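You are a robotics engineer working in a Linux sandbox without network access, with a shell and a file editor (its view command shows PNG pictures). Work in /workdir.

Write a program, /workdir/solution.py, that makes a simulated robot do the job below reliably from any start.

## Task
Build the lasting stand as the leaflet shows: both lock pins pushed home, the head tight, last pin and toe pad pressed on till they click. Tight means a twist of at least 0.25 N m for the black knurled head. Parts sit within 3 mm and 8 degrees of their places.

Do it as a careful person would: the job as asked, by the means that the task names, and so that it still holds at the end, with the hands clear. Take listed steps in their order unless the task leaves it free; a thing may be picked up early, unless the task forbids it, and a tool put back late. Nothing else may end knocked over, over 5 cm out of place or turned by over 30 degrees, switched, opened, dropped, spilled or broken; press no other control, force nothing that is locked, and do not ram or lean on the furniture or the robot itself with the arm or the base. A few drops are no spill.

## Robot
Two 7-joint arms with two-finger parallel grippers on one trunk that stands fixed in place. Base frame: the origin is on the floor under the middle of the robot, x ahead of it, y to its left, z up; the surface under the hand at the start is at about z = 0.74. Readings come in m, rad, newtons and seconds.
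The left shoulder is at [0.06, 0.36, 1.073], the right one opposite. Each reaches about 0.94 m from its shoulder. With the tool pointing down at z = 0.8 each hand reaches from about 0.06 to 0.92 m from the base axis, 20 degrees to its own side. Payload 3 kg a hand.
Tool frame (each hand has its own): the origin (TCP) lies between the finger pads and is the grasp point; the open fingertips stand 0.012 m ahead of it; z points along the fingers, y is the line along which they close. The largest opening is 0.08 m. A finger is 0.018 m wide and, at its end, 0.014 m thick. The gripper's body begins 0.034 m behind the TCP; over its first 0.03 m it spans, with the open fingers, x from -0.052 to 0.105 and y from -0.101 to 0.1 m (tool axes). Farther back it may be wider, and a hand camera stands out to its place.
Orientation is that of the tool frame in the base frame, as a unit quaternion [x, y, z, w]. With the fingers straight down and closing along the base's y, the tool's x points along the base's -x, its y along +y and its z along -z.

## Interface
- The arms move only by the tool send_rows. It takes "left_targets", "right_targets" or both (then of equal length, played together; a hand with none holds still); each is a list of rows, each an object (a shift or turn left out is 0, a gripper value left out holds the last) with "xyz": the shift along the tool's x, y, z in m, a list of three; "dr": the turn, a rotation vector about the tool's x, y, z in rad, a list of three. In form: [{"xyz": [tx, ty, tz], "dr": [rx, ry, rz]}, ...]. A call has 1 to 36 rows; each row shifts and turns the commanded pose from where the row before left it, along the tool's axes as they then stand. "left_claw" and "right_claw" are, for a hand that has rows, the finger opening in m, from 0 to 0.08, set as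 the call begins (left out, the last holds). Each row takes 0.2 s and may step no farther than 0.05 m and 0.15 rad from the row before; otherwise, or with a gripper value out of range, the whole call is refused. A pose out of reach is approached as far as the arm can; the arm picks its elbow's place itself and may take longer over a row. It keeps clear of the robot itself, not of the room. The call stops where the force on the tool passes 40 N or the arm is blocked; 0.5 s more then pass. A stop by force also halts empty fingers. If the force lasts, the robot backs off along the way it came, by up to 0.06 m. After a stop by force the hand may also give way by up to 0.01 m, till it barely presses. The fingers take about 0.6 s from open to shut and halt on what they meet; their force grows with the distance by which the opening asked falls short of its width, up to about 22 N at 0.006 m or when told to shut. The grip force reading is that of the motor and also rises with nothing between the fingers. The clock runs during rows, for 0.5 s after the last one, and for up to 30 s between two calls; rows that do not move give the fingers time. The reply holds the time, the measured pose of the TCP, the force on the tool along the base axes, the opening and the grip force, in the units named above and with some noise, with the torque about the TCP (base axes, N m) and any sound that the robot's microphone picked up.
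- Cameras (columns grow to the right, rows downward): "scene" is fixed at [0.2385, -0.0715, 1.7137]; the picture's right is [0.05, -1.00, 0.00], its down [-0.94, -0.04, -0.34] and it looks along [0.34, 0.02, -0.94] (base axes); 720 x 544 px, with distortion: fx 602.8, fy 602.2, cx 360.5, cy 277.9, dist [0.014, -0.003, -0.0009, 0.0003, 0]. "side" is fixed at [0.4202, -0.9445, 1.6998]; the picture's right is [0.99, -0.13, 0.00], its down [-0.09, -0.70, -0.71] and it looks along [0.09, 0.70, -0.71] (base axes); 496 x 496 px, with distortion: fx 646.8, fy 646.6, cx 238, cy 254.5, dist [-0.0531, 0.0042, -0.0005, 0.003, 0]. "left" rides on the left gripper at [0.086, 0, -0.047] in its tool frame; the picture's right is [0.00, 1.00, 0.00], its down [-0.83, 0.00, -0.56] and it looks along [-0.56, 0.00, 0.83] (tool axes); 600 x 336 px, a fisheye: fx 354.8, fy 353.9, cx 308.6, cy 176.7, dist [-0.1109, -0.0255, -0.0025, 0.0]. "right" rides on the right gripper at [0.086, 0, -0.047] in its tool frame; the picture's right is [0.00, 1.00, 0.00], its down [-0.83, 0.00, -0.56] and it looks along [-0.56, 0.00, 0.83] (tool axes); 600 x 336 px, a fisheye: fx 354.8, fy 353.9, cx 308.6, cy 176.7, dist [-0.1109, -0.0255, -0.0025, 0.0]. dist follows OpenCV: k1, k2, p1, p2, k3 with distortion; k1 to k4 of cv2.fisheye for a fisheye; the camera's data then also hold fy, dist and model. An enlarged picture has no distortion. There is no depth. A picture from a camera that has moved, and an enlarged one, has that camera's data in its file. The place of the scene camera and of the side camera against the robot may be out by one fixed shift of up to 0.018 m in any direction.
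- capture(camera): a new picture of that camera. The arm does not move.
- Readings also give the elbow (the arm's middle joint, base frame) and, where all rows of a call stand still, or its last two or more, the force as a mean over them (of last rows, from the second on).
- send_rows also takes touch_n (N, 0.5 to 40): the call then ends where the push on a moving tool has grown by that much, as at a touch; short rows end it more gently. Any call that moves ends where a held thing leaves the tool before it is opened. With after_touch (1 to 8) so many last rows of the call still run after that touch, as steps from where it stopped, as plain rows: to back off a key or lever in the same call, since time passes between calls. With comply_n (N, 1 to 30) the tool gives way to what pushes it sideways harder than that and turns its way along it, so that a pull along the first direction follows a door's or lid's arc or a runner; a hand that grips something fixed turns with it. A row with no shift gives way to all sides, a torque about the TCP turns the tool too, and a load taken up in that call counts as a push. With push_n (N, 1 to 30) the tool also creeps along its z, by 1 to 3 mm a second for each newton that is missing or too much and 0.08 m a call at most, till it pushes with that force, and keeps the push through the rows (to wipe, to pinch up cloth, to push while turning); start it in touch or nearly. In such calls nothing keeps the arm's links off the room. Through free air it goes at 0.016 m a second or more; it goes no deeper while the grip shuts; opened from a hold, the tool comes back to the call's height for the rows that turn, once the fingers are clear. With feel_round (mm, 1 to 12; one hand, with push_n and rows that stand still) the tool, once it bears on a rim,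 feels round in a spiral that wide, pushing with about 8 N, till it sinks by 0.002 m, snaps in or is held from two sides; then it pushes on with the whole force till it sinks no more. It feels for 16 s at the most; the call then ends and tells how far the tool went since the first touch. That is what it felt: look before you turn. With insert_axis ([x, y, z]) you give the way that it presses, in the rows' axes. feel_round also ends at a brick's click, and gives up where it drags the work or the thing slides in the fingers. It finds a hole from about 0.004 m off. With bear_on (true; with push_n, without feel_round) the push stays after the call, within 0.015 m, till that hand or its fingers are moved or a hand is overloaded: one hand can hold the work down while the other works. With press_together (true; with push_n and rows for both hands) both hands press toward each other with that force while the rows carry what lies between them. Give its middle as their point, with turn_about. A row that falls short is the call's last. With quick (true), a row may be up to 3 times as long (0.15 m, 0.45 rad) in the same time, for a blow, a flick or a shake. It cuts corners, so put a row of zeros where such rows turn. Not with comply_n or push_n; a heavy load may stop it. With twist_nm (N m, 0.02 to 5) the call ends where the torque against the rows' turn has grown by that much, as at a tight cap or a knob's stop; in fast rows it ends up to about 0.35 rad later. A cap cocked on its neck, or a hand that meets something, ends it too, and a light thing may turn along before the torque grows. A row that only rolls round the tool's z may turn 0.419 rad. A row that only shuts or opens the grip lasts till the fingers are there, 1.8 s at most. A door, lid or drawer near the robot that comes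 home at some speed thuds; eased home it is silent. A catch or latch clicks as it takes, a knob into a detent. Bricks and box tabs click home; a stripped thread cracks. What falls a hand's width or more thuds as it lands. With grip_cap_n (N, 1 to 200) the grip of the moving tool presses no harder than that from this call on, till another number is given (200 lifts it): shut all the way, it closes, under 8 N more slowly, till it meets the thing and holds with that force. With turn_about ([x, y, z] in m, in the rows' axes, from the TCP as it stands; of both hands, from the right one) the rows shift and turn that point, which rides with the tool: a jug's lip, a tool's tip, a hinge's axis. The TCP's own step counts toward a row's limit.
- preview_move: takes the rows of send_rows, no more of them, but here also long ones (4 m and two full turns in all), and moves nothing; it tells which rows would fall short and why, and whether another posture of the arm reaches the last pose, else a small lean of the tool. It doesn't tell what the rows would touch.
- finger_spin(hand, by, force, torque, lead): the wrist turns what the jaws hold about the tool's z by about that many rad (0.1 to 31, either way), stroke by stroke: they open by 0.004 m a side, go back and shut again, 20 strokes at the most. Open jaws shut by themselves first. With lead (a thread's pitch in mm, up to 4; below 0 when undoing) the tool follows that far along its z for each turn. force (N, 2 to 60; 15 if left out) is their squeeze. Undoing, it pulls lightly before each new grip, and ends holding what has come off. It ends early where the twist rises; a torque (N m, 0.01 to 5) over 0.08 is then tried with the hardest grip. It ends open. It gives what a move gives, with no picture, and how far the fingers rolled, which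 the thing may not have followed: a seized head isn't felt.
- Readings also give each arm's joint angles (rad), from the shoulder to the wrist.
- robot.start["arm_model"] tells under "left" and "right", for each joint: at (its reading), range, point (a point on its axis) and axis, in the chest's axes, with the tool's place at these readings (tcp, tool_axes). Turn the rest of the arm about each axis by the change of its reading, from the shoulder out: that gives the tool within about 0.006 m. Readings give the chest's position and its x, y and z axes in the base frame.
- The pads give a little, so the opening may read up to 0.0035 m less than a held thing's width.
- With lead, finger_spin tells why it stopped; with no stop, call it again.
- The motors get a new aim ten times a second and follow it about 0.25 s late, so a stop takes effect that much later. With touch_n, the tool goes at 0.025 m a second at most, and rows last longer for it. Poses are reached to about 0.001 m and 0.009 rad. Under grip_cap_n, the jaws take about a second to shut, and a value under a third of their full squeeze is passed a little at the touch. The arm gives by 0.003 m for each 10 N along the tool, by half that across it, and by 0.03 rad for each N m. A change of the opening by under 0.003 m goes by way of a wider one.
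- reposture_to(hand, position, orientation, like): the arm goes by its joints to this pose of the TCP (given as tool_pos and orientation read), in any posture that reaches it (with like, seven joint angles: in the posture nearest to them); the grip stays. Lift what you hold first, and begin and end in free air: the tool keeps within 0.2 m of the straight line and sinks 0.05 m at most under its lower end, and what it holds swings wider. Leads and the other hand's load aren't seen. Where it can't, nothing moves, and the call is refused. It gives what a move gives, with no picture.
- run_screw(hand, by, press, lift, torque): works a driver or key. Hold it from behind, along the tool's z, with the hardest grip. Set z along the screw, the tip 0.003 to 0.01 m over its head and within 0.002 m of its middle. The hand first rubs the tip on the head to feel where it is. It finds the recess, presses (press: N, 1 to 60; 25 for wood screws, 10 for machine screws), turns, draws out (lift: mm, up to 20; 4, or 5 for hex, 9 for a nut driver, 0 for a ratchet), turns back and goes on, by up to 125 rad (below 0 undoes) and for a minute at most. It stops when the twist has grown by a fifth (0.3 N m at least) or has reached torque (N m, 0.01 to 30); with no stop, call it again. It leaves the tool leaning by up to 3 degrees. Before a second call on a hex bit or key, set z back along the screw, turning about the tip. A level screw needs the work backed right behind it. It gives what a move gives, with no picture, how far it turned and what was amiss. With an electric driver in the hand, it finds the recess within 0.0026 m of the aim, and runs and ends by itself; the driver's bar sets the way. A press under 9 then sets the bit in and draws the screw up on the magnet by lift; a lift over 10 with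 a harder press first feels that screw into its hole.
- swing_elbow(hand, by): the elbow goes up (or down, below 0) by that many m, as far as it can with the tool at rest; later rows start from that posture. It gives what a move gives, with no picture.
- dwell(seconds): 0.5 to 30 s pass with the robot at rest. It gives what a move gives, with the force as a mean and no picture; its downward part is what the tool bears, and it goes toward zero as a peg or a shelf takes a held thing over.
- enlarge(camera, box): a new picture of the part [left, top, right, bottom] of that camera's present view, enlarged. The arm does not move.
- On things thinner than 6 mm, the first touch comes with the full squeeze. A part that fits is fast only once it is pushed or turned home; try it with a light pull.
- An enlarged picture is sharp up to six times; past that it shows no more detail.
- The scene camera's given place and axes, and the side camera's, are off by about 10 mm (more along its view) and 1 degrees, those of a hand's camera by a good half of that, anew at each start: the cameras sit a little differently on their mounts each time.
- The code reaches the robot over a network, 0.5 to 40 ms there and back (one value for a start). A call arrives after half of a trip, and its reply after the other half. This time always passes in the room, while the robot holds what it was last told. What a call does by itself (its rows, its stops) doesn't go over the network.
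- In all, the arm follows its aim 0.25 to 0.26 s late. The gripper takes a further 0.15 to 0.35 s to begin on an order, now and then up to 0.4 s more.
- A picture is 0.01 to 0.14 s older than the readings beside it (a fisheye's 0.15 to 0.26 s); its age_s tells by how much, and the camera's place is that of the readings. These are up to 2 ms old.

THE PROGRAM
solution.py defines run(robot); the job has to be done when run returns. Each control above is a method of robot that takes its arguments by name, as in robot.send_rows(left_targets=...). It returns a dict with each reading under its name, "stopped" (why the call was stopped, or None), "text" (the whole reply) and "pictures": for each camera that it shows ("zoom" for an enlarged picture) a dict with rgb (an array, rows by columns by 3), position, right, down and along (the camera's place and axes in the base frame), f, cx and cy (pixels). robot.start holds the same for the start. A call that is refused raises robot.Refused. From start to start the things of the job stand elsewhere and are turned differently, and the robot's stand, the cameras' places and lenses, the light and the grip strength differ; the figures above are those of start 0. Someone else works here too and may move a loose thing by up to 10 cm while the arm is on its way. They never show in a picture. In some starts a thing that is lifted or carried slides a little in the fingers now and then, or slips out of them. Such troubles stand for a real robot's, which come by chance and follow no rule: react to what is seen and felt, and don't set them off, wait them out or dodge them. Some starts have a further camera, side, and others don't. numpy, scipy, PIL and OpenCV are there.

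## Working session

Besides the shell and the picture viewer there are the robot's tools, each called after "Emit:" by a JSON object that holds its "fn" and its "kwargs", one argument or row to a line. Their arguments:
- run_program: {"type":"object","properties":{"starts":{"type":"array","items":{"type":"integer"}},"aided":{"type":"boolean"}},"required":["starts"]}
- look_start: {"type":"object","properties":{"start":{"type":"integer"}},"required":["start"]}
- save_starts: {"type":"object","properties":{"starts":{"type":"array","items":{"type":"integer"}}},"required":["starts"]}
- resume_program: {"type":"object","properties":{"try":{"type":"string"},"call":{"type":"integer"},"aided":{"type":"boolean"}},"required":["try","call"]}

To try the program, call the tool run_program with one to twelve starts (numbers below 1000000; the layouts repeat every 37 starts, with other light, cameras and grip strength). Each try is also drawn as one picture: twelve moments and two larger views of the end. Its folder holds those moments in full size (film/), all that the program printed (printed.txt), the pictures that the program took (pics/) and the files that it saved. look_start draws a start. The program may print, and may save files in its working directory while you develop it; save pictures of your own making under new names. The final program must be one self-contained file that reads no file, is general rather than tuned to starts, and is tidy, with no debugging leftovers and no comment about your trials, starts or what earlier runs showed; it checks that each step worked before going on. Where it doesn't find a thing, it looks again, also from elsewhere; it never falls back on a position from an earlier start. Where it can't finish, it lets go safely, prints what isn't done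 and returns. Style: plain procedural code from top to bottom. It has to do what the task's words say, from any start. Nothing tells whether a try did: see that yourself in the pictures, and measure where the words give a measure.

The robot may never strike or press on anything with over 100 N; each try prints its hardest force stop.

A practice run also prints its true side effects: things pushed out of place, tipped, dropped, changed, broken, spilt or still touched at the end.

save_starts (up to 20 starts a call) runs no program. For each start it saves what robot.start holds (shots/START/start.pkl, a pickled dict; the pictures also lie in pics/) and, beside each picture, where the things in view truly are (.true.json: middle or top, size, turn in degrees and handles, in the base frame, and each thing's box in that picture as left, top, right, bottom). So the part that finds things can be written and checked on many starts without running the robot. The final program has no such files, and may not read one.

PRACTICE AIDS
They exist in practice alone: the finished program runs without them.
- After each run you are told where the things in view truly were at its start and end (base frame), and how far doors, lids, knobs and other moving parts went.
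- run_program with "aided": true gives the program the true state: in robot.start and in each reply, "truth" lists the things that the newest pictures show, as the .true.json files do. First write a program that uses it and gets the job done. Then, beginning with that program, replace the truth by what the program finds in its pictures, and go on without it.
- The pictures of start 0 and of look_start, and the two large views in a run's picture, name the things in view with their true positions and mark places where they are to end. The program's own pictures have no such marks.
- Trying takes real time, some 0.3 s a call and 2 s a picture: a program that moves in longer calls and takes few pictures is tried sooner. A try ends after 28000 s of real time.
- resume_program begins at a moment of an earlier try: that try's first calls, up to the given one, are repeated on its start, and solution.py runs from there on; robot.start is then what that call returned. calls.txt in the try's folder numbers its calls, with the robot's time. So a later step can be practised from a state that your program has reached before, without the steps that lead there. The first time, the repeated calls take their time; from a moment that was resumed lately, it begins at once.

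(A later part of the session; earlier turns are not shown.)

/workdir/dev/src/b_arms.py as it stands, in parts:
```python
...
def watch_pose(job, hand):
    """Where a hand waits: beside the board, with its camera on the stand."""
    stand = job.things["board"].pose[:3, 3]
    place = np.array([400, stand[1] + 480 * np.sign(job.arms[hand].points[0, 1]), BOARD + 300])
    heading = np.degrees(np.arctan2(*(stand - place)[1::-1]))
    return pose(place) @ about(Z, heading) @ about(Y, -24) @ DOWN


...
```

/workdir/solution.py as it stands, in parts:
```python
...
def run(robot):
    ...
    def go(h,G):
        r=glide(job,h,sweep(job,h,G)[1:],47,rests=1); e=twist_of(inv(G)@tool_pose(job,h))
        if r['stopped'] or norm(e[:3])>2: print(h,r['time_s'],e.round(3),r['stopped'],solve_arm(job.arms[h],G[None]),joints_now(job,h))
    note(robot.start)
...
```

View /tmp/m.png

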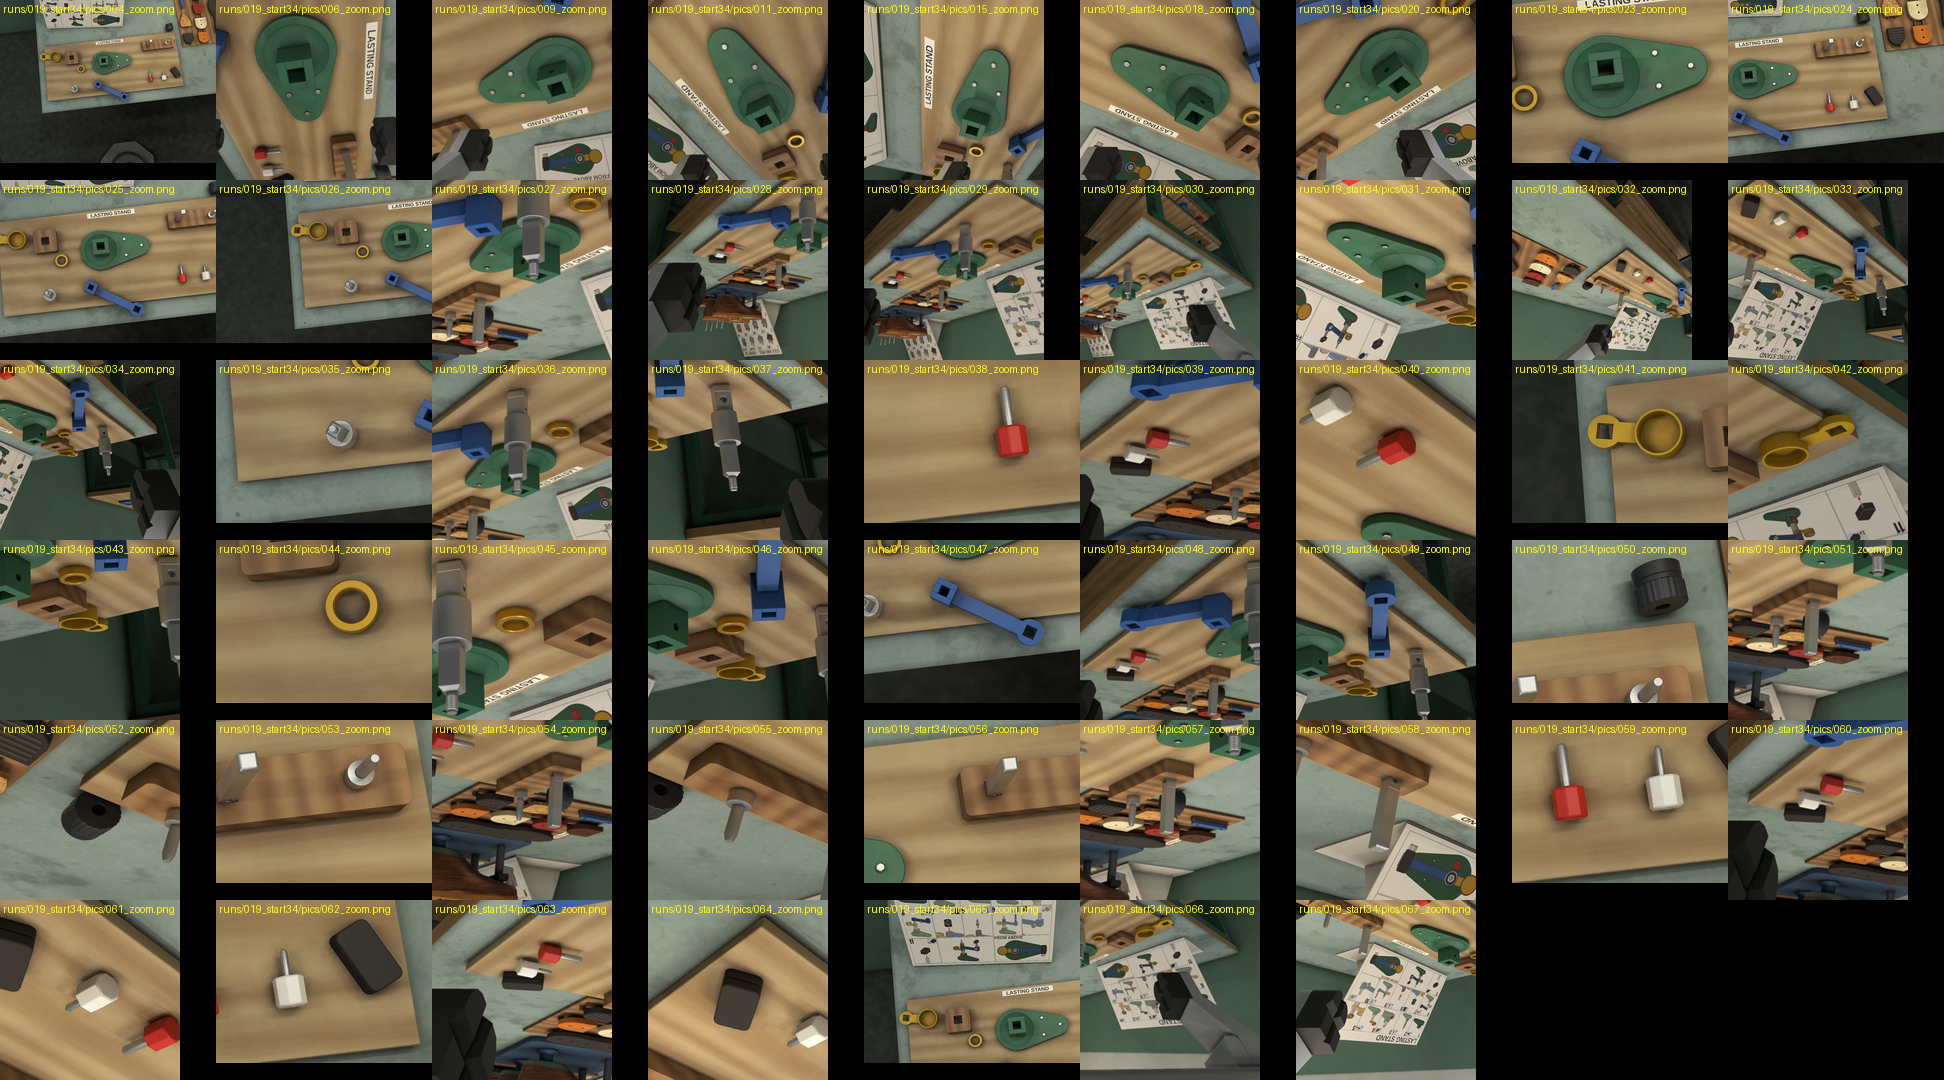

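View /workdir/runs/019_start34/film.png

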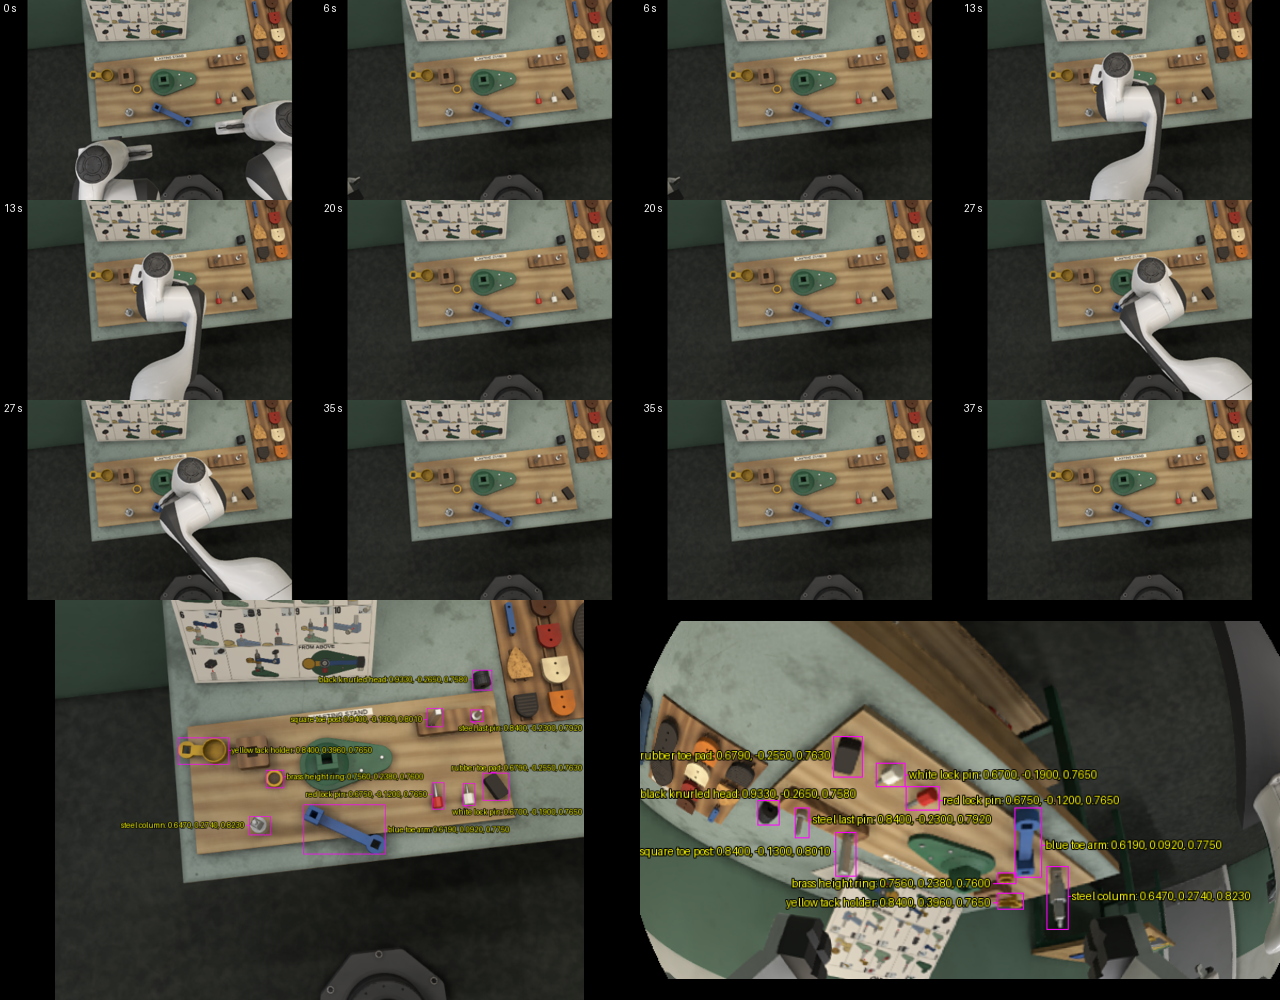

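```bash
cd /workdir && sed -i 's/np.array(\[400, stand\[1\] + 480/np.array([440, stand[1] + 500/; s/about(Y, -24) @ DOWN/about(Y, -32) @ DOWN/' solution.py dev/src/b_arms.py && sed -i "s/norm(e\[:3\])>2: print/norm(e[:3])>3: print/; s/47,rests=1)/47,rests=2)/" solution.py && sed -n '/^import pickle/,$p' solution.py > dev/capture.py
```

```text
(no output)
```

Emit:
{"fn": "run_program", "kwargs": {
  "starts": [5,6,7,9,10,12,18,22,26,27,30,31],
  "aided": true
}}

```text
start 5: the program ran to its end; ended at 38 s after 62 calls; force stops 0; side effects: none; picture: runs/020_start5/film.png
truly, at the start (base frame, m): steel column middle [0.603, 0.279, 0.823], turned 94.0 degrees; red lock pin middle [0.525, -0.27, 0.765], turned -90.0 degrees; yellow tack holder middle [0.549, 0.164, 0.765], turned -19.0 degrees; brass height ring middle [0.725, 0.128, 0.76], turned -173.0 degrees; blue toe arm middle [0.444, -0.017, 0.773], turned 106.0 degrees; square toe post middle [0.69, -0.28, 0.801], turned -90.0 degrees; white lock pin middle [0.52, -0.34, 0.765], turned -90.0 degrees; black knurled head middle [0.623, -0.475, 0.756], turned -6.0 degrees; steel last pin middle [0.69, -0.38, 0.792], turned -90.0 degrees; rubber toe pad middle [0.766, -0.396, 0.759], turned -121.0 degrees; stand kit board middle [0.605, -0.08, 0.759], turned -90.0 degrees; green cast foot middle [0.625, -0.079, 0.785], turned -90.0 degrees; black heel top piece middle [0.689, -0.509, 0.759], turned 3.0 degrees; left-foot cork filler middle [0.795, -0.504, 0.757], turned 3.0 degrees; orange heel lift middle [0.688, -0.591, 0.758], turned 3.0 degrees
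truly, at the end (base frame, m): steel column middle [0.603, 0.279, 0.823], turned 94.0 degrees; red lock pin middle [0.525, -0.27, 0.765], turned -90.0 degrees; yellow tack holder middle [0.549, 0.164, 0.765], turned -19.0 degrees; brass height ring middle [0.725, 0.128, 0.76], turned -173.0 degrees; blue toe arm middle [0.444, -0.017, 0.773], turned 106.0 degrees; square toe post middle [0.69, -0.28, 0.801], turned -90.0 degrees; white lock pin middle [0.52, -0.34, 0.765], turned -90.0 degrees; black knurled head middle [0.623, -0.475, 0.756], turned -6.0 degrees; steel last pin middle [0.69, -0.38, 0.792], turned -90.0 degrees; rubber toe pad middle [0.766, -0.396, 0.759], turned -121.0 degrees; black heel top piece middle [0.689, -0.509, 0.759], turned 3.0 degrees; orange heel lift middle [0.688, -0.591, 0.758], turned 3.0 degrees; cream heel lift middle [0.768, -0.587, 0.758], turned 3.0 degrees

start 6: the program ran to its end; ended at 38 s after 62 calls; force stops 0; side effects: none; picture: runs/020_start6/film.png
truly, at the start (base frame, m): steel column middle [0.833, 0.141, 0.823], turned 66.0 degrees; red lock pin middle [0.625, -0.07, 0.765], turned -90.0 degrees; yellow tack holder middle [0.644, 0.303, 0.765], turned -60.0 degrees; brass height ring middle [0.827, 0.499, 0.753], turned 161.0 degrees; blue toe arm middle [0.511, 0.017, 0.759], turned -86.0 degrees; square toe post middle [0.79, -0.08, 0.801], turned -90.0 degrees; white lock pin middle [0.62, -0.14, 0.765], turned -90.0 degrees; black knurled head middle [0.825, 0.057, 0.77], turned -97.0 degrees; steel last pin middle [0.79, -0.18, 0.792], turned -90.0 degrees; rubber toe pad middle [0.864, -0.176, 0.76], turned 100.0 degrees; green cast foot middle [0.725, 0.121, 0.785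], turned -90.0 degrees; stand kit board middle [0.705, 0.12, 0.759], turned -90.0 degrees; black heel top piece middle [0.807, -0.307, 0.759], turned 0.0 degrees
truly, at the end (base frame, m): steel column middle [0.833, 0.141, 0.823], turned 66.0 degrees; red lock pin middle [0.625, -0.07, 0.765], turned -90.0 degrees; yellow tack holder middle [0.644, 0.303, 0.765], turned -60.0 degrees; brass height ring middle [0.827, 0.499, 0.753], turned 161.0 degrees; blue toe arm middle [0.511, 0.017, 0.759], turned -86.0 degrees; square toe post middle [0.79, -0.08, 0.801], turned -90.0 degrees; white lock pin middle [0.62, -0.14, 0.765], turned -90.0 degrees; black knurled head middle [0.825, 0.057, 0.77], turned -97.0 degrees; steel last pin middle [0.79, -0.18, 0.792], turned -90.0 degrees; rubber toe pad middle [0.864, -0.176, 0.76], turned 100.0 degrees

start 7: the program crashed; ended at 7 s after 3 calls; force stops 0; side effects: none; picture: runs/020_start7/film.png
truly, at the start (base frame, m): steel column middle [0.825, 0.33, 0.823], turned -11.0 degrees; red lock pin middle [0.625, -0.17, 0.765], turned -90.0 degrees; yellow tack holder middle [0.603, 0.232, 0.765], turned 111.0 degrees; brass height ring middle [0.716, 0.397, 0.753], turned -81.0 degrees; blue toe arm middle [0.603, 0.017, 0.775], turned -90.0 degrees; square toe post middle [0.79, -0.18, 0.801], turned -90.0 degrees; white lock pin middle [0.62, -0.24, 0.765], turned -90.0 degrees; black knurled head middle [0.767, -0.128, 0.77], turned -18.0 degrees; steel last pin middle [0.79, -0.28, 0.792], turned -90.0 degrees; rubber toe pad middle [0.875, -0.286, 0.757], turned 75.0 degrees; black heel top piece middle [0.807, -0.407, 0.759], turned 0.0 degrees; stand kit board middle [0.705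, 0.02, 0.759], turned -90.0 degrees
truly, at the end (base frame, m): steel column middle [0.825, 0.33, 0.823], turned -11.0 degrees; red lock pin middle [0.625, -0.17, 0.765], turned -90.0 degrees; yellow tack holder middle [0.603, 0.232, 0.765], turned 111.0 degrees; brass height ring middle [0.716, 0.397, 0.753], turned -81.0 degrees; blue toe arm middle [0.603, 0.017, 0.775], turned -90.0 degrees; square toe post middle [0.79, -0.18, 0.801], turned -90.0 degrees; white lock pin middle [0.62, -0.24, 0.765], turned -90.0 degrees; black knurled head middle [0.767, -0.128, 0.77], turned -18.0 degrees; steel last pin middle [0.79, -0.28, 0.792], turned -90.0 degrees; rubber toe pad middle [0.875, -0.286, 0.757], turned 75.0 degrees
Traceback (most recent call last):
  File "solution.py", line 402, in run
    S=np.array(T['green cast foot']['centre'])*1000+(0,44,-31); job.things['board'].pose=pose(S)
               ~^^^^^^^^^^^^^^^^^^^
KeyError: 'green cast foot'

start 9: the program ran to its end; ended at 39 s after 62 calls; force stops 0; side effects: none; picture: runs/020_start9/film.png
truly, at the start (base frame, m): steel column middle [0.418, 0.173, 0.809], turned -62.0 degrees; red lock pin middle [0.525, -0.17, 0.765], turned -90.0 degrees; yellow tack holder middle [0.635, 0.343, 0.765], turned 125.0 degrees; brass height ring middle [0.728, 0.207, 0.76], turned 98.0 degrees; blue toe arm middle [0.472, 0.026, 0.775], turned 110.0 degrees; square toe post middle [0.69, -0.18, 0.801], turned -90.0 degrees; white lock pin middle [0.52, -0.24, 0.765], turned -90.0 degrees; black knurled head middle [0.634, -0.36, 0.762], turned -175.0 degrees; steel last pin middle [0.69, -0.28, 0.792], turned -90.0 degrees; rubber toe pad middle [0.767, -0.12, 0.759],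 turned -42.0 degrees; black heel top piece middle [0.708, -0.407, 0.759], turned 0.0 degrees; orange heel lift middle [0.703, -0.488, 0.758], turned 0.0 degrees; green cast foot middle [0.625, 0.021, 0.785], turned -90.0 degrees; stand kit board middle [0.605, 0.02, 0.759], turned -90.0 degrees; left-foot cork filler middle [0.814, -0.406, 0.757], turned 0.0 degrees; cream heel lift middle [0.783, -0.488, 0.758], turned 0.0 degrees
truly, at the end (base frame, m): steel column middle [0.418, 0.173, 0.809], turned -62.0 degrees; red lock pin middle [0.525, -0.17, 0.765], turned -90.0 degrees; yellow tack holder middle [0.635, 0.343, 0.765], turned 125.0 degrees; brass height ring middle [0.728, 0.207, 0.76], turned 98.0 degrees; blue toe arm middle [0.472, 0.026, 0.775], turned 110.0 degrees; square toe post middle [0.69, -0.18, 0.801], turned -90.0 degrees; white lock pin middle [0.52, -0.24, 0.765], turned -90.0 degrees; black knurled head middle [0.634, -0.36, 0.762], turned -175.0 degrees; steel last pin middle [0.69, -0.28, 0.792], turned -90.0 degrees; rubber toe pad middle [0.767, -0.12, 0.759], turned -42.0 degrees; orange heel lift middle [0.703, -0.488, 0.758], turned 0.0 degrees; black heel top piece middle [0.708, -0.407, 0.759], turned 0.0 degrees

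start 10: the program ran to its end; ended at 39 s after 62 calls; force stops 0; side effects: none; picture: runs/020_start10/film.png
truly, at the start (base frame, m): steel column middle [0.557, 0.314, 0.823], turned -89.0 degrees; red lock pin middle [0.625, -0.12, 0.765], turned -90.0 degrees; yellow tack holder middle [0.63, 0.342, 0.765], turned -90.0 degrees; brass height ring middle [0.7, 0.373, 0.76], turned 162.0 degrees; blue toe arm middle [0.56, 0.158, 0.775], turned 68.0 degrees; square toe post middle [0.79, -0.13, 0.801], turned -90.0 degrees; white lock pin middle [0.62, -0.19, 0.765], turned -90.0 degrees; black knurled head middle [0.629, -0.329, 0.758], turned 5.0 degrees; steel last pin middle [0.79, -0.23, 0.792], turned -90.0 degrees; rubber toe pad middle [0.731, -0.269, 0.763], turned 76.0 degrees; green cast foot middle [0.725, 0.071, 0.785], turned -90.0 degrees; stand kit board middle [0.705, 0.07, 0.759], turned -90.0 degrees
truly, at the end (base frame, m): steel column middle [0.557, 0.314, 0.823], turned -89.0 degrees; red lock pin middle [0.625, -0.12, 0.765], turned -90.0 degrees; yellow tack holder middle [0.63, 0.342, 0.765], turned -90.0 degrees; brass height ring middle [0.7, 0.373, 0.76], turned 162.0 degrees; blue toe arm middle [0.56, 0.158, 0.775], turned 68.0 degrees; square toe post middle [0.79, -0.13, 0.801], turned -90.0 degrees; white lock pin middle [0.62, -0.19, 0.765], turned -90.0 degrees; black knurled head middle [0.629, -0.329, 0.758], turned 5.0 degrees; steel last pin middle [0.79, -0.23, 0.792], turned -90.0 degrees; rubber toe pad middle [0.731, -0.269, 0.763], turned 76.0 degrees

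start 12: the program ran to its end; ended at 38 s after 62 calls; force stops 0; side effects: none; picture: runs/020_start12/film.png
truly, at the start (base frame, m): steel column middle [0.679, 0.418, 0.823], turned 170.0 degrees; red lock pin middle [0.475, -0.12, 0.765], turned -90.0 degrees; yellow tack holder middle [0.402, 0.377, 0.765], turned -35.0 degrees; brass height ring middle [0.528, 0.215, 0.76], turned -168.0 degrees; blue toe arm middle [0.453, 0.067, 0.775], turned -90.0 degrees; square toe post middle [0.64, -0.13, 0.801], turned -90.0 degrees; white lock pin middle [0.47, -0.19, 0.765], turned -90.0 degrees; black knurled head middle [0.369, -0.179, 0.756], turned -67.0 degrees; steel last pin middle [0.64, -0.23, 0.792], turned -90.0 degrees; rubber toe pad middle [0.368, -0.033, 0.749], turned 16.0 degrees; green cast foot middle [0.575, 0.071, 0.785], turned -90.0 degrees; stand kit board middle [0.555, 0.07, 0.759], turned -90.0 degrees; stand leaflet middle [0.872, 0.174, 0.873], turned -103.0 degrees; black heel top piece middle [0.657, -0.357, 0.759], turned 0.0 degrees
truly, at the end (base frame, m): steel column middle [0.679, 0.418, 0.823], turned 170.0 degrees; red lock pin middle [0.475, -0.12, 0.765], turned -90.0 degrees; yellow tack holder middle [0.402, 0.377, 0.765], turned -35.0 degrees; brass height ring middle [0.528, 0.215, 0.76], turned -168.0 degrees; blue toe arm middle [0.453, 0.067, 0.775], turned -90.0 degrees; square toe post middle [0.64, -0.13, 0.801], turned -90.0 degrees; white lock pin middle [0.47, -0.19, 0.765], turned -90.0 degrees; black knurled head middle [0.369, -0.179, 0.756], turned -67.0 degrees; steel last pin middle [0.64, -0.23, 0.792], turned -90.0 degrees; rubber toe pad middle [0.368, -0.033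, 0.749], turned 16.0 degrees; black heel top piece middle [0.657, -0.357, 0.759], turned 0.0 degrees; orange heel lift middle [0.653, -0.438, 0.758], turned 0.0 degrees; cream heel lift middle [0.733, -0.438, 0.758], turned 0.0 degrees; left-foot cork filler middle [0.763, -0.357, 0.757], turned 0.0 degrees

start 18: the program ran to its end; ended at 40 s after 62 calls; force stops 0; side effects: none; picture: runs/020_start18/film.png
truly, at the start (base frame, m): steel column middle [0.742, -0.098, 0.823], turned -26.0 degrees; red lock pin middle [0.525, -0.17, 0.765], turned -90.0 degrees; yellow tack holder middle [0.444, 0.211, 0.762], turned 117.0 degrees; brass height ring middle [0.564, 0.225, 0.76], turned 82.0 degrees; blue toe arm middle [0.503, 0.017, 0.775], turned -90.0 degrees; square toe post middle [0.69, -0.18, 0.801], turned -90.0 degrees; white lock pin middle [0.52, -0.24, 0.765], turned -90.0 degrees; black knurled head middle [0.626, -0.376, 0.758], turned 9.0 degrees; steel last pin middle [0.69, -0.28, 0.792], turned -90.0 degrees; rubber toe pad middle [0.782, -0.187, 0.756], turned 128.0 degrees; green cast foot middle [0.625, 0.021, 0.785], turned -90.0 degrees; stand kit board middle [0.605, 0.02, 0.759], turned -90.0 degrees; black heel top piece middle [0.707, -0.407, 0.759], turned 0.0 degrees; stand leaflet middle [0.935, 0.132, 0.873], turned -97.0 degrees; orange heel lift middle [0.703, -0.488, 0.758], turned 0.0 degrees
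truly, at the end (base frame, m): steel column middle [0.742, -0.098, 0.823], turned -26.0 degrees; red lock pin middle [0.525, -0.17, 0.765], turned -90.0 degrees; yellow tack holder middle [0.444, 0.211, 0.762], turned 117.0 degrees; brass height ring middle [0.564, 0.225, 0.76], turned 82.0 degrees; blue toe arm middle [0.503, 0.017, 0.775], turned -90.0 degrees; square toe post middle [0.69, -0.18, 0.801], turned -90.0 degrees; white lock pin middle [0.52, -0.24, 0.765], turned -90.0 degrees; black knurled head middle [0.626, -0.376, 0.758], turned 9.0 degrees; steel last pin middle [0.69, -0.28, 0.792], turned -90.0 degrees; rubber toe pad middle [0.782, -0.187, 0.756], turned 128.0 degrees; orange heel lift middle [0.703, -0.488, 0.758], turned 0.0 degrees; black heel top piece middle [0.707, -0.407, 0.759], turned 0.0 degrees
left 22.1 [ 2.172 -2.74   2.77  -0.004 -0.005 -0.004] None (array([[-0.69552367, -0.21951987, -0.00518983,  2.37621601,  0.55285198,
         1.24566846, -2.16726788]]), array([0.])) [[ 0.705 -0.902 -1.264  2.412 -0.312  1.133 -1.457]]

start 22: the program ran to its end; ended at 39 s after 62 calls; force stops 0; side effects: none; picture: runs/020_start22/film.png
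truly, at the start (base frame, m): steel column middle [0.77, 0.319, 0.823], turned -78.0 degrees; red lock pin middle [0.675, -0.17, 0.765], turned -90.0 degrees; yellow tack holder middle [0.649, 0.306, 0.765], turned 111.0 degrees; brass height ring middle [0.762, 0.224, 0.76], turned -99.0 degrees; blue toe arm middle [0.611, 0.074, 0.775], turned 84.0 degrees; square toe post middle [0.84, -0.18, 0.801], turned -90.0 degrees; white lock pin middle [0.67, -0.24, 0.765], turned -90.0 degrees; black knurled head middle [0.677, -0.371, 0.758], turned -178.0 degrees; steel last pin middle [0.84, -0.28, 0.792], turned -90.0 degrees; rubber toe pad middle [0.774, -0.294, 0.763], turned -54.0 degrees; green cast foot middle [0.775, 0.021, 0.785], turned -90.0 degrees; stand kit board middle [0.755, 0.02, 0.759], turned -90.0 degrees; black heel top piece middle [0.857, -0.407, 0.759], turned 0.0 degrees
truly, at the end (base frame, m): steel column middle [0.77, 0.319, 0.823], turned -78.0 degrees; red lock pin middle [0.675, -0.17, 0.765], turned -90.0 degrees; yellow tack holder middle [0.649, 0.306, 0.765], turned 111.0 degrees; brass height ring middle [0.762, 0.224, 0.76], turned -99.0 degrees; blue toe arm middle [0.611, 0.074, 0.775], turned 84.0 degrees; square toe post middle [0.84, -0.18, 0.801], turned -90.0 degrees; white lock pin middle [0.67, -0.24, 0.765], turned -90.0 degrees; black knurled head middle [0.677, -0.371, 0.758], turned -178.0 degrees; steel last pin middle [0.84, -0.28, 0.792], turned -90.0 degrees; rubber toe pad middle [0.774, -0.294, 0.763], turned -54.0 degrees
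left 21.9 [-1.143e+00 -2.635e+00 -1.526e+00 -1.000e-03  5.000e-03 -6.000e-03] None (array([[-0.68802543, -0.28905951, -0.00807805,  2.46471114,  0.62341393,
         1.11850165, -1.9993885 ]]), array([0.])) [[ 0.665 -1.016 -1.232  2.487 -0.456  1.038 -1.147]]

start 26: the program ran to its end; ended at 38 s after 62 calls; force stops 0; side effects: none; picture: runs/020_start26/film.png
truly, at the start (base frame, m): steel column middle [0.583, 0.302, 0.823], turned -108.0 degrees; red lock pin middle [0.625, -0.22, 0.765], turned -90.0 degrees; yellow tack holder middle [0.69, 0.305, 0.765], turned 112.0 degrees; brass height ring middle [0.838, 0.095, 0.76], turned -87.0 degrees; blue toe arm middle [0.533, 0.059, 0.767], turned -91.0 degrees; square toe post middle [0.79, -0.23, 0.801], turned -90.0 degrees; white lock pin middle [0.62, -0.29, 0.765], turned -90.0 degrees; black knurled head middle [0.871, -0.125, 0.763], turned 74.0 degrees; steel last pin middle [0.79, -0.33, 0.792], turned -90.0 degrees; rubber toe pad middle [0.701, -0.22, 0.763], turned 15.0 degrees; stand kit board middle [0.705, -0.03, 0.759], turned -90.0 degrees; black heel top piece middle [0.808, -0.457, 0.759], turned 0.0 degrees; green cast foot middle [0.725, -0.029, 0.785], turned -90.0 degrees; orange heel lift middle [0.803, -0.538, 0.758], turned 0.0 degrees; left-foot cork filler middle [0.914, -0.456, 0.757], turned 0.0 degrees
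truly, at the end (base frame, m): steel column middle [0.583, 0.302, 0.823], turned -108.0 degrees; red lock pin middle [0.625, -0.22, 0.765], turned -90.0 degrees; yellow tack holder middle [0.69, 0.305, 0.765], turned 112.0 degrees; brass height ring middle [0.838, 0.095, 0.76], turned -87.0 degrees; blue toe arm middle [0.533, 0.059, 0.767], turned -91.0 degrees; square toe post middle [0.79, -0.23, 0.801], turned -90.0 degrees; white lock pin middle [0.62, -0.29, 0.765], turned -90.0 degrees; black knurled head middle [0.871, -0.125, 0.763], turned 74.0 degrees; steel last pin middle [0.79, -0.33, 0.792], turned -90.0 degrees; rubber toe pad middle [0.701, -0.22, 0.763], turned 15.0 degrees
left 10.7 [-4.35e-01  9.16e-01  3.70e+00  5.00e-03  4.00e-03  1.00e-03] None (array([[ 3.85802981e-01,  7.10446688e-01,  5.07214000e-05,
         1.28453918e+00, -1.51618085e-04,  1.14666568e+00,
        -1.48942130e+00]]), array([0.])) [[ 0.618  0.747 -0.335  1.272  0.243  1.166 -1.607]]
right 25.4 [-1.809e+00 -1.487e+00 -3.200e+00  2.000e-03 -1.000e-03  1.000e-03] None (array([[ 4.21515315e-01,  7.50459739e-01, -1.68993617e-05,
         1.21626988e+00, -7.74864046e-05,  1.17484462e+00,
        -1.48777314e+00]]), array([0.])) [[ 0.471  0.756 -0.072  1.203  0.056  1.185 -1.511]]
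right 36.7 [-3.412e+00  1.000e-02 -1.995e+00 -3.000e-03 -1.000e-03  1.000e-03] None (array([[-0.51815713, -0.42057982, -0.01236788,  2.59333692,  0.64085385,
         1.07357651, -1.92557184]]), array([0.2258677])) [[ 0.557 -0.829 -1.026  2.623 -0.169  0.918 -1.283]]

start 27: the program ran to its end; ended at 37 s after 62 calls; force stops 0; side effects: none; picture: runs/020_start27/film.png
truly, at the start (base frame, m): steel column middle [0.573, 0.084, 0.823], turned -134.0 degrees; red lock pin middle [0.625, -0.27, 0.765], turned -90.0 degrees; yellow tack holder middle [0.635, 0.234, 0.765], turned 37.0 degrees; brass height ring middle [0.523, 0.148, 0.746], turned 117.0 degrees; blue toe arm middle [0.83, 0.012, 0.775], turned -85.0 degrees; square toe post middle [0.79, -0.28, 0.801], turned -90.0 degrees; white lock pin middle [0.62, -0.34, 0.765], turned -90.0 degrees; black knurled head middle [0.538, 0.003, 0.763], turned 75.0 degrees; steel last pin middle [0.79, -0.38, 0.792], turned -90.0 degrees; rubber toe pad middle [0.712, -0.431, 0.763], turned 81.0 degrees; stand kit board middle [0.705, -0.08, 0.759], turned -90.0 degrees; green cast foot middle [0.725, -0.079, 0.785], turned -90.0 degrees
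truly, at the end (base frame, m): steel column middle [0.573, 0.084, 0.823], turned -134.0 degrees; red lock pin middle [0.625, -0.27, 0.765], turned -90.0 degrees; yellow tack holder middle [0.635, 0.234, 0.765], turned 37.0 degrees; brass height ring middle [0.523, 0.148, 0.746], turned 117.0 degrees; blue toe arm middle [0.83, 0.012, 0.775], turned -85.0 degrees; square toe post middle [0.79, -0.28, 0.801], turned -90.0 degrees; white lock pin middle [0.62, -0.34, 0.765], turned -90.0 degrees; black knurled head middle [0.538, 0.003, 0.763], turned 75.0 degrees; steel last pin middle [0.79, -0.38, 0.792], turned -90.0 degrees; rubber toe pad middle [0.712, -0.431, 0.763], turned 81.0 degrees
left 21.8 [ 3.402  1.04   2.001  0.004 -0.004  0.   ] None (array([[-0.46812249, -0.45471069, -0.01323118,  2.62657724,  0.64963265,
         1.04951402, -1.88773442]]), array([0.35882897])) [[ 0.759 -1.147 -1.185  2.634 -0.576  1.007 -0.948]]

start 30: the program crashed; ended at 7 s after 3 calls; force stops 0; side effects: none; picture: runs/020_start30/film.png
truly, at the start (base frame, m): steel column middle [0.717, 0.273, 0.823], turned -77.0 degrees; red lock pin middle [0.525, -0.22, 0.765], turned -90.0 degrees; yellow tack holder middle [0.582, 0.205, 0.765], turned 53.0 degrees; brass height ring middle [0.447, 0.136, 0.756], turned 130.0 degrees; blue toe arm middle [0.503, -0.033, 0.775], turned -90.0 degrees; square toe post middle [0.69, -0.23, 0.801], turned -90.0 degrees; white lock pin middle [0.52, -0.29, 0.765], turned -90.0 degrees; black knurled head middle [0.775, -0.347, 0.763], turned -152.0 degrees; steel last pin middle [0.69, -0.33, 0.792], turned -90.0 degrees; rubber toe pad middle [0.608, -0.211, 0.763], turned 32.0 degrees; black heel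 top piece middle [0.708, -0.457, 0.759], turned 0.0 degrees; orange heel lift middle [0.703, -0.538, 0.758], turned 0.0 degrees; left-foot cork filler middle [0.814, -0.456, 0.757], turned 0.0 degrees; cream heel lift middle [0.783, -0.538, 0.758], turned 0.0 degrees; stand kit board middle [0.605, -0.03, 0.759], turned -90.0 degrees; left-foot parts board middle [0.825, -0.556, 0.747], turned -90.0 degrees
truly, at the end (base frame, m): steel column middle [0.717, 0.273, 0.823], turned -77.0 degrees; red lock pin middle [0.525, -0.22, 0.765], turned -90.0 degrees; yellow tack holder middle [0.582, 0.205, 0.765], turned 53.0 degrees; brass height ring middle [0.447, 0.136, 0.756], turned 130.0 degrees; blue toe arm middle [0.503, -0.033, 0.775], turned -90.0 degrees; square toe post middle [0.69, -0.23, 0.801], turned -90.0 degrees; white lock pin middle [0.52, -0.29, 0.765], turned -90.0 degrees; black knurled head middle [0.775, -0.347, 0.763], turned -152.0 degrees; steel last pin middle [0.69, -0.33, 0.792], turned -90.0 degrees; rubber toe pad middle [0.608, -0.211, 0.763], turned 32.0 degrees; black heel top piece middle [0.708, -0.457, 0.759], turned 0.0 degrees; orange heel lift middle [0.703, -0.538, 0.758], turned 0.0 degrees
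Traceback (most recent call last):
  File "solution.py", line 402, in run
    S=np.array(T['green cast foot']['centre'])*1000+(0,44,-31); job.things['board'].pose=pose(S)
               ~^^^^^^^^^^^^^^^^^^^
KeyError: 'green cast foot'

start 31: the program ran to its end; ended at 38 s after 62 calls; force stops 0; side effects: none; picture: runs/020_start31/film.png
truly, at the start (base frame, m): steel column middle [0.694, 0.342, 0.823], turned -89.0 degrees; red lock pin middle [0.525, -0.12, 0.765], turned -90.0 degrees; yellow tack holder middle [0.454, 0.312, 0.765], turned 175.0 degrees; brass height ring middle [0.645, 0.41, 0.76], turned 31.0 degrees; blue toe arm middle [0.431, -0.044, 0.767], turned -94.0 degrees; square toe post middle [0.69, -0.13, 0.801], turned -90.0 degrees; white lock pin middle [0.52, -0.19, 0.765], turned -90.0 degrees; black knurled head middle [0.73, 0.126, 0.77], turned -80.0 degrees; steel last pin middle [0.69, -0.23, 0.792], turned -90.0 degrees; rubber toe pad middle [0.56, -0.308, 0.755], turned -87.0 degrees; black heel top piece middle [0.707, -0.357, 0.759], turned 0.0 degrees; green cast foot middle [0.625, 0.071, 0.785], turned -90.0 degrees; stand kit board middle [0.605, 0.07, 0.759], turned -90.0 degrees; left-foot cork filler middle [0.814, -0.356, 0.757], turned 0.0 degrees; orange heel lift middle [0.703, -0.438, 0.758], turned 0.0 degrees
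truly, at the end (base frame, m): steel column middle [0.694, 0.342, 0.823], turned -89.0 degrees; red lock pin middle [0.525, -0.12, 0.765], turned -90.0 degrees; yellow tack holder middle [0.454, 0.312, 0.765], turned 175.0 degrees; brass height ring middle [0.645, 0.41, 0.76], turned 31.0 degrees; blue toe arm middle [0.431, -0.044, 0.767], turned -94.0 degrees; square toe post middle [0.69, -0.13, 0.801], turned -90.0 degrees; white lock pin middle [0.52, -0.19, 0.765], turned -90.0 degrees; black knurled head middle [0.73, 0.126, 0.77], turned -80.0 degrees; steel last pin middle [0.69, -0.23, 0.792], turned -90.0 degrees; rubber toe pad middle [0.56, -0.308, 0.755], turned -87.0 degrees; orange heel lift middle [0.703, -0.438, 0.758], turned 0.0 degrees; black heel top piece middle [0.707, -0.357, 0.759], turned 0.0 degrees
left 10.0 [-3.086 -1.797 -2.4    0.004 -0.005  0.008] None (array([[ 2.95551139e-01,  2.88196876e-01,  1.65962339e-05,
         1.96022870e+00,  4.80195940e-05,  8.93102727e-01,
        -1.51005071e+00]]), array([0.])) [[ 0.51   0.288 -0.223  1.962  0.086  0.904 -1.569]]
left 21.9 [-3.043e+00 -4.890e-01  1.430e+00  3.000e-03  1.000e-03  2.000e-03] None (array([[-7.81106057e-01, -1.17213488e-01, -2.02379707e-03,
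         2.26020414e+00,  5.24626603e-01,  1.29323591e+00,
        -2.22264620e+00]]), array([0.])) [[ 0.723 -0.775 -1.333  2.29  -0.213  1.178 -1.614]]
```

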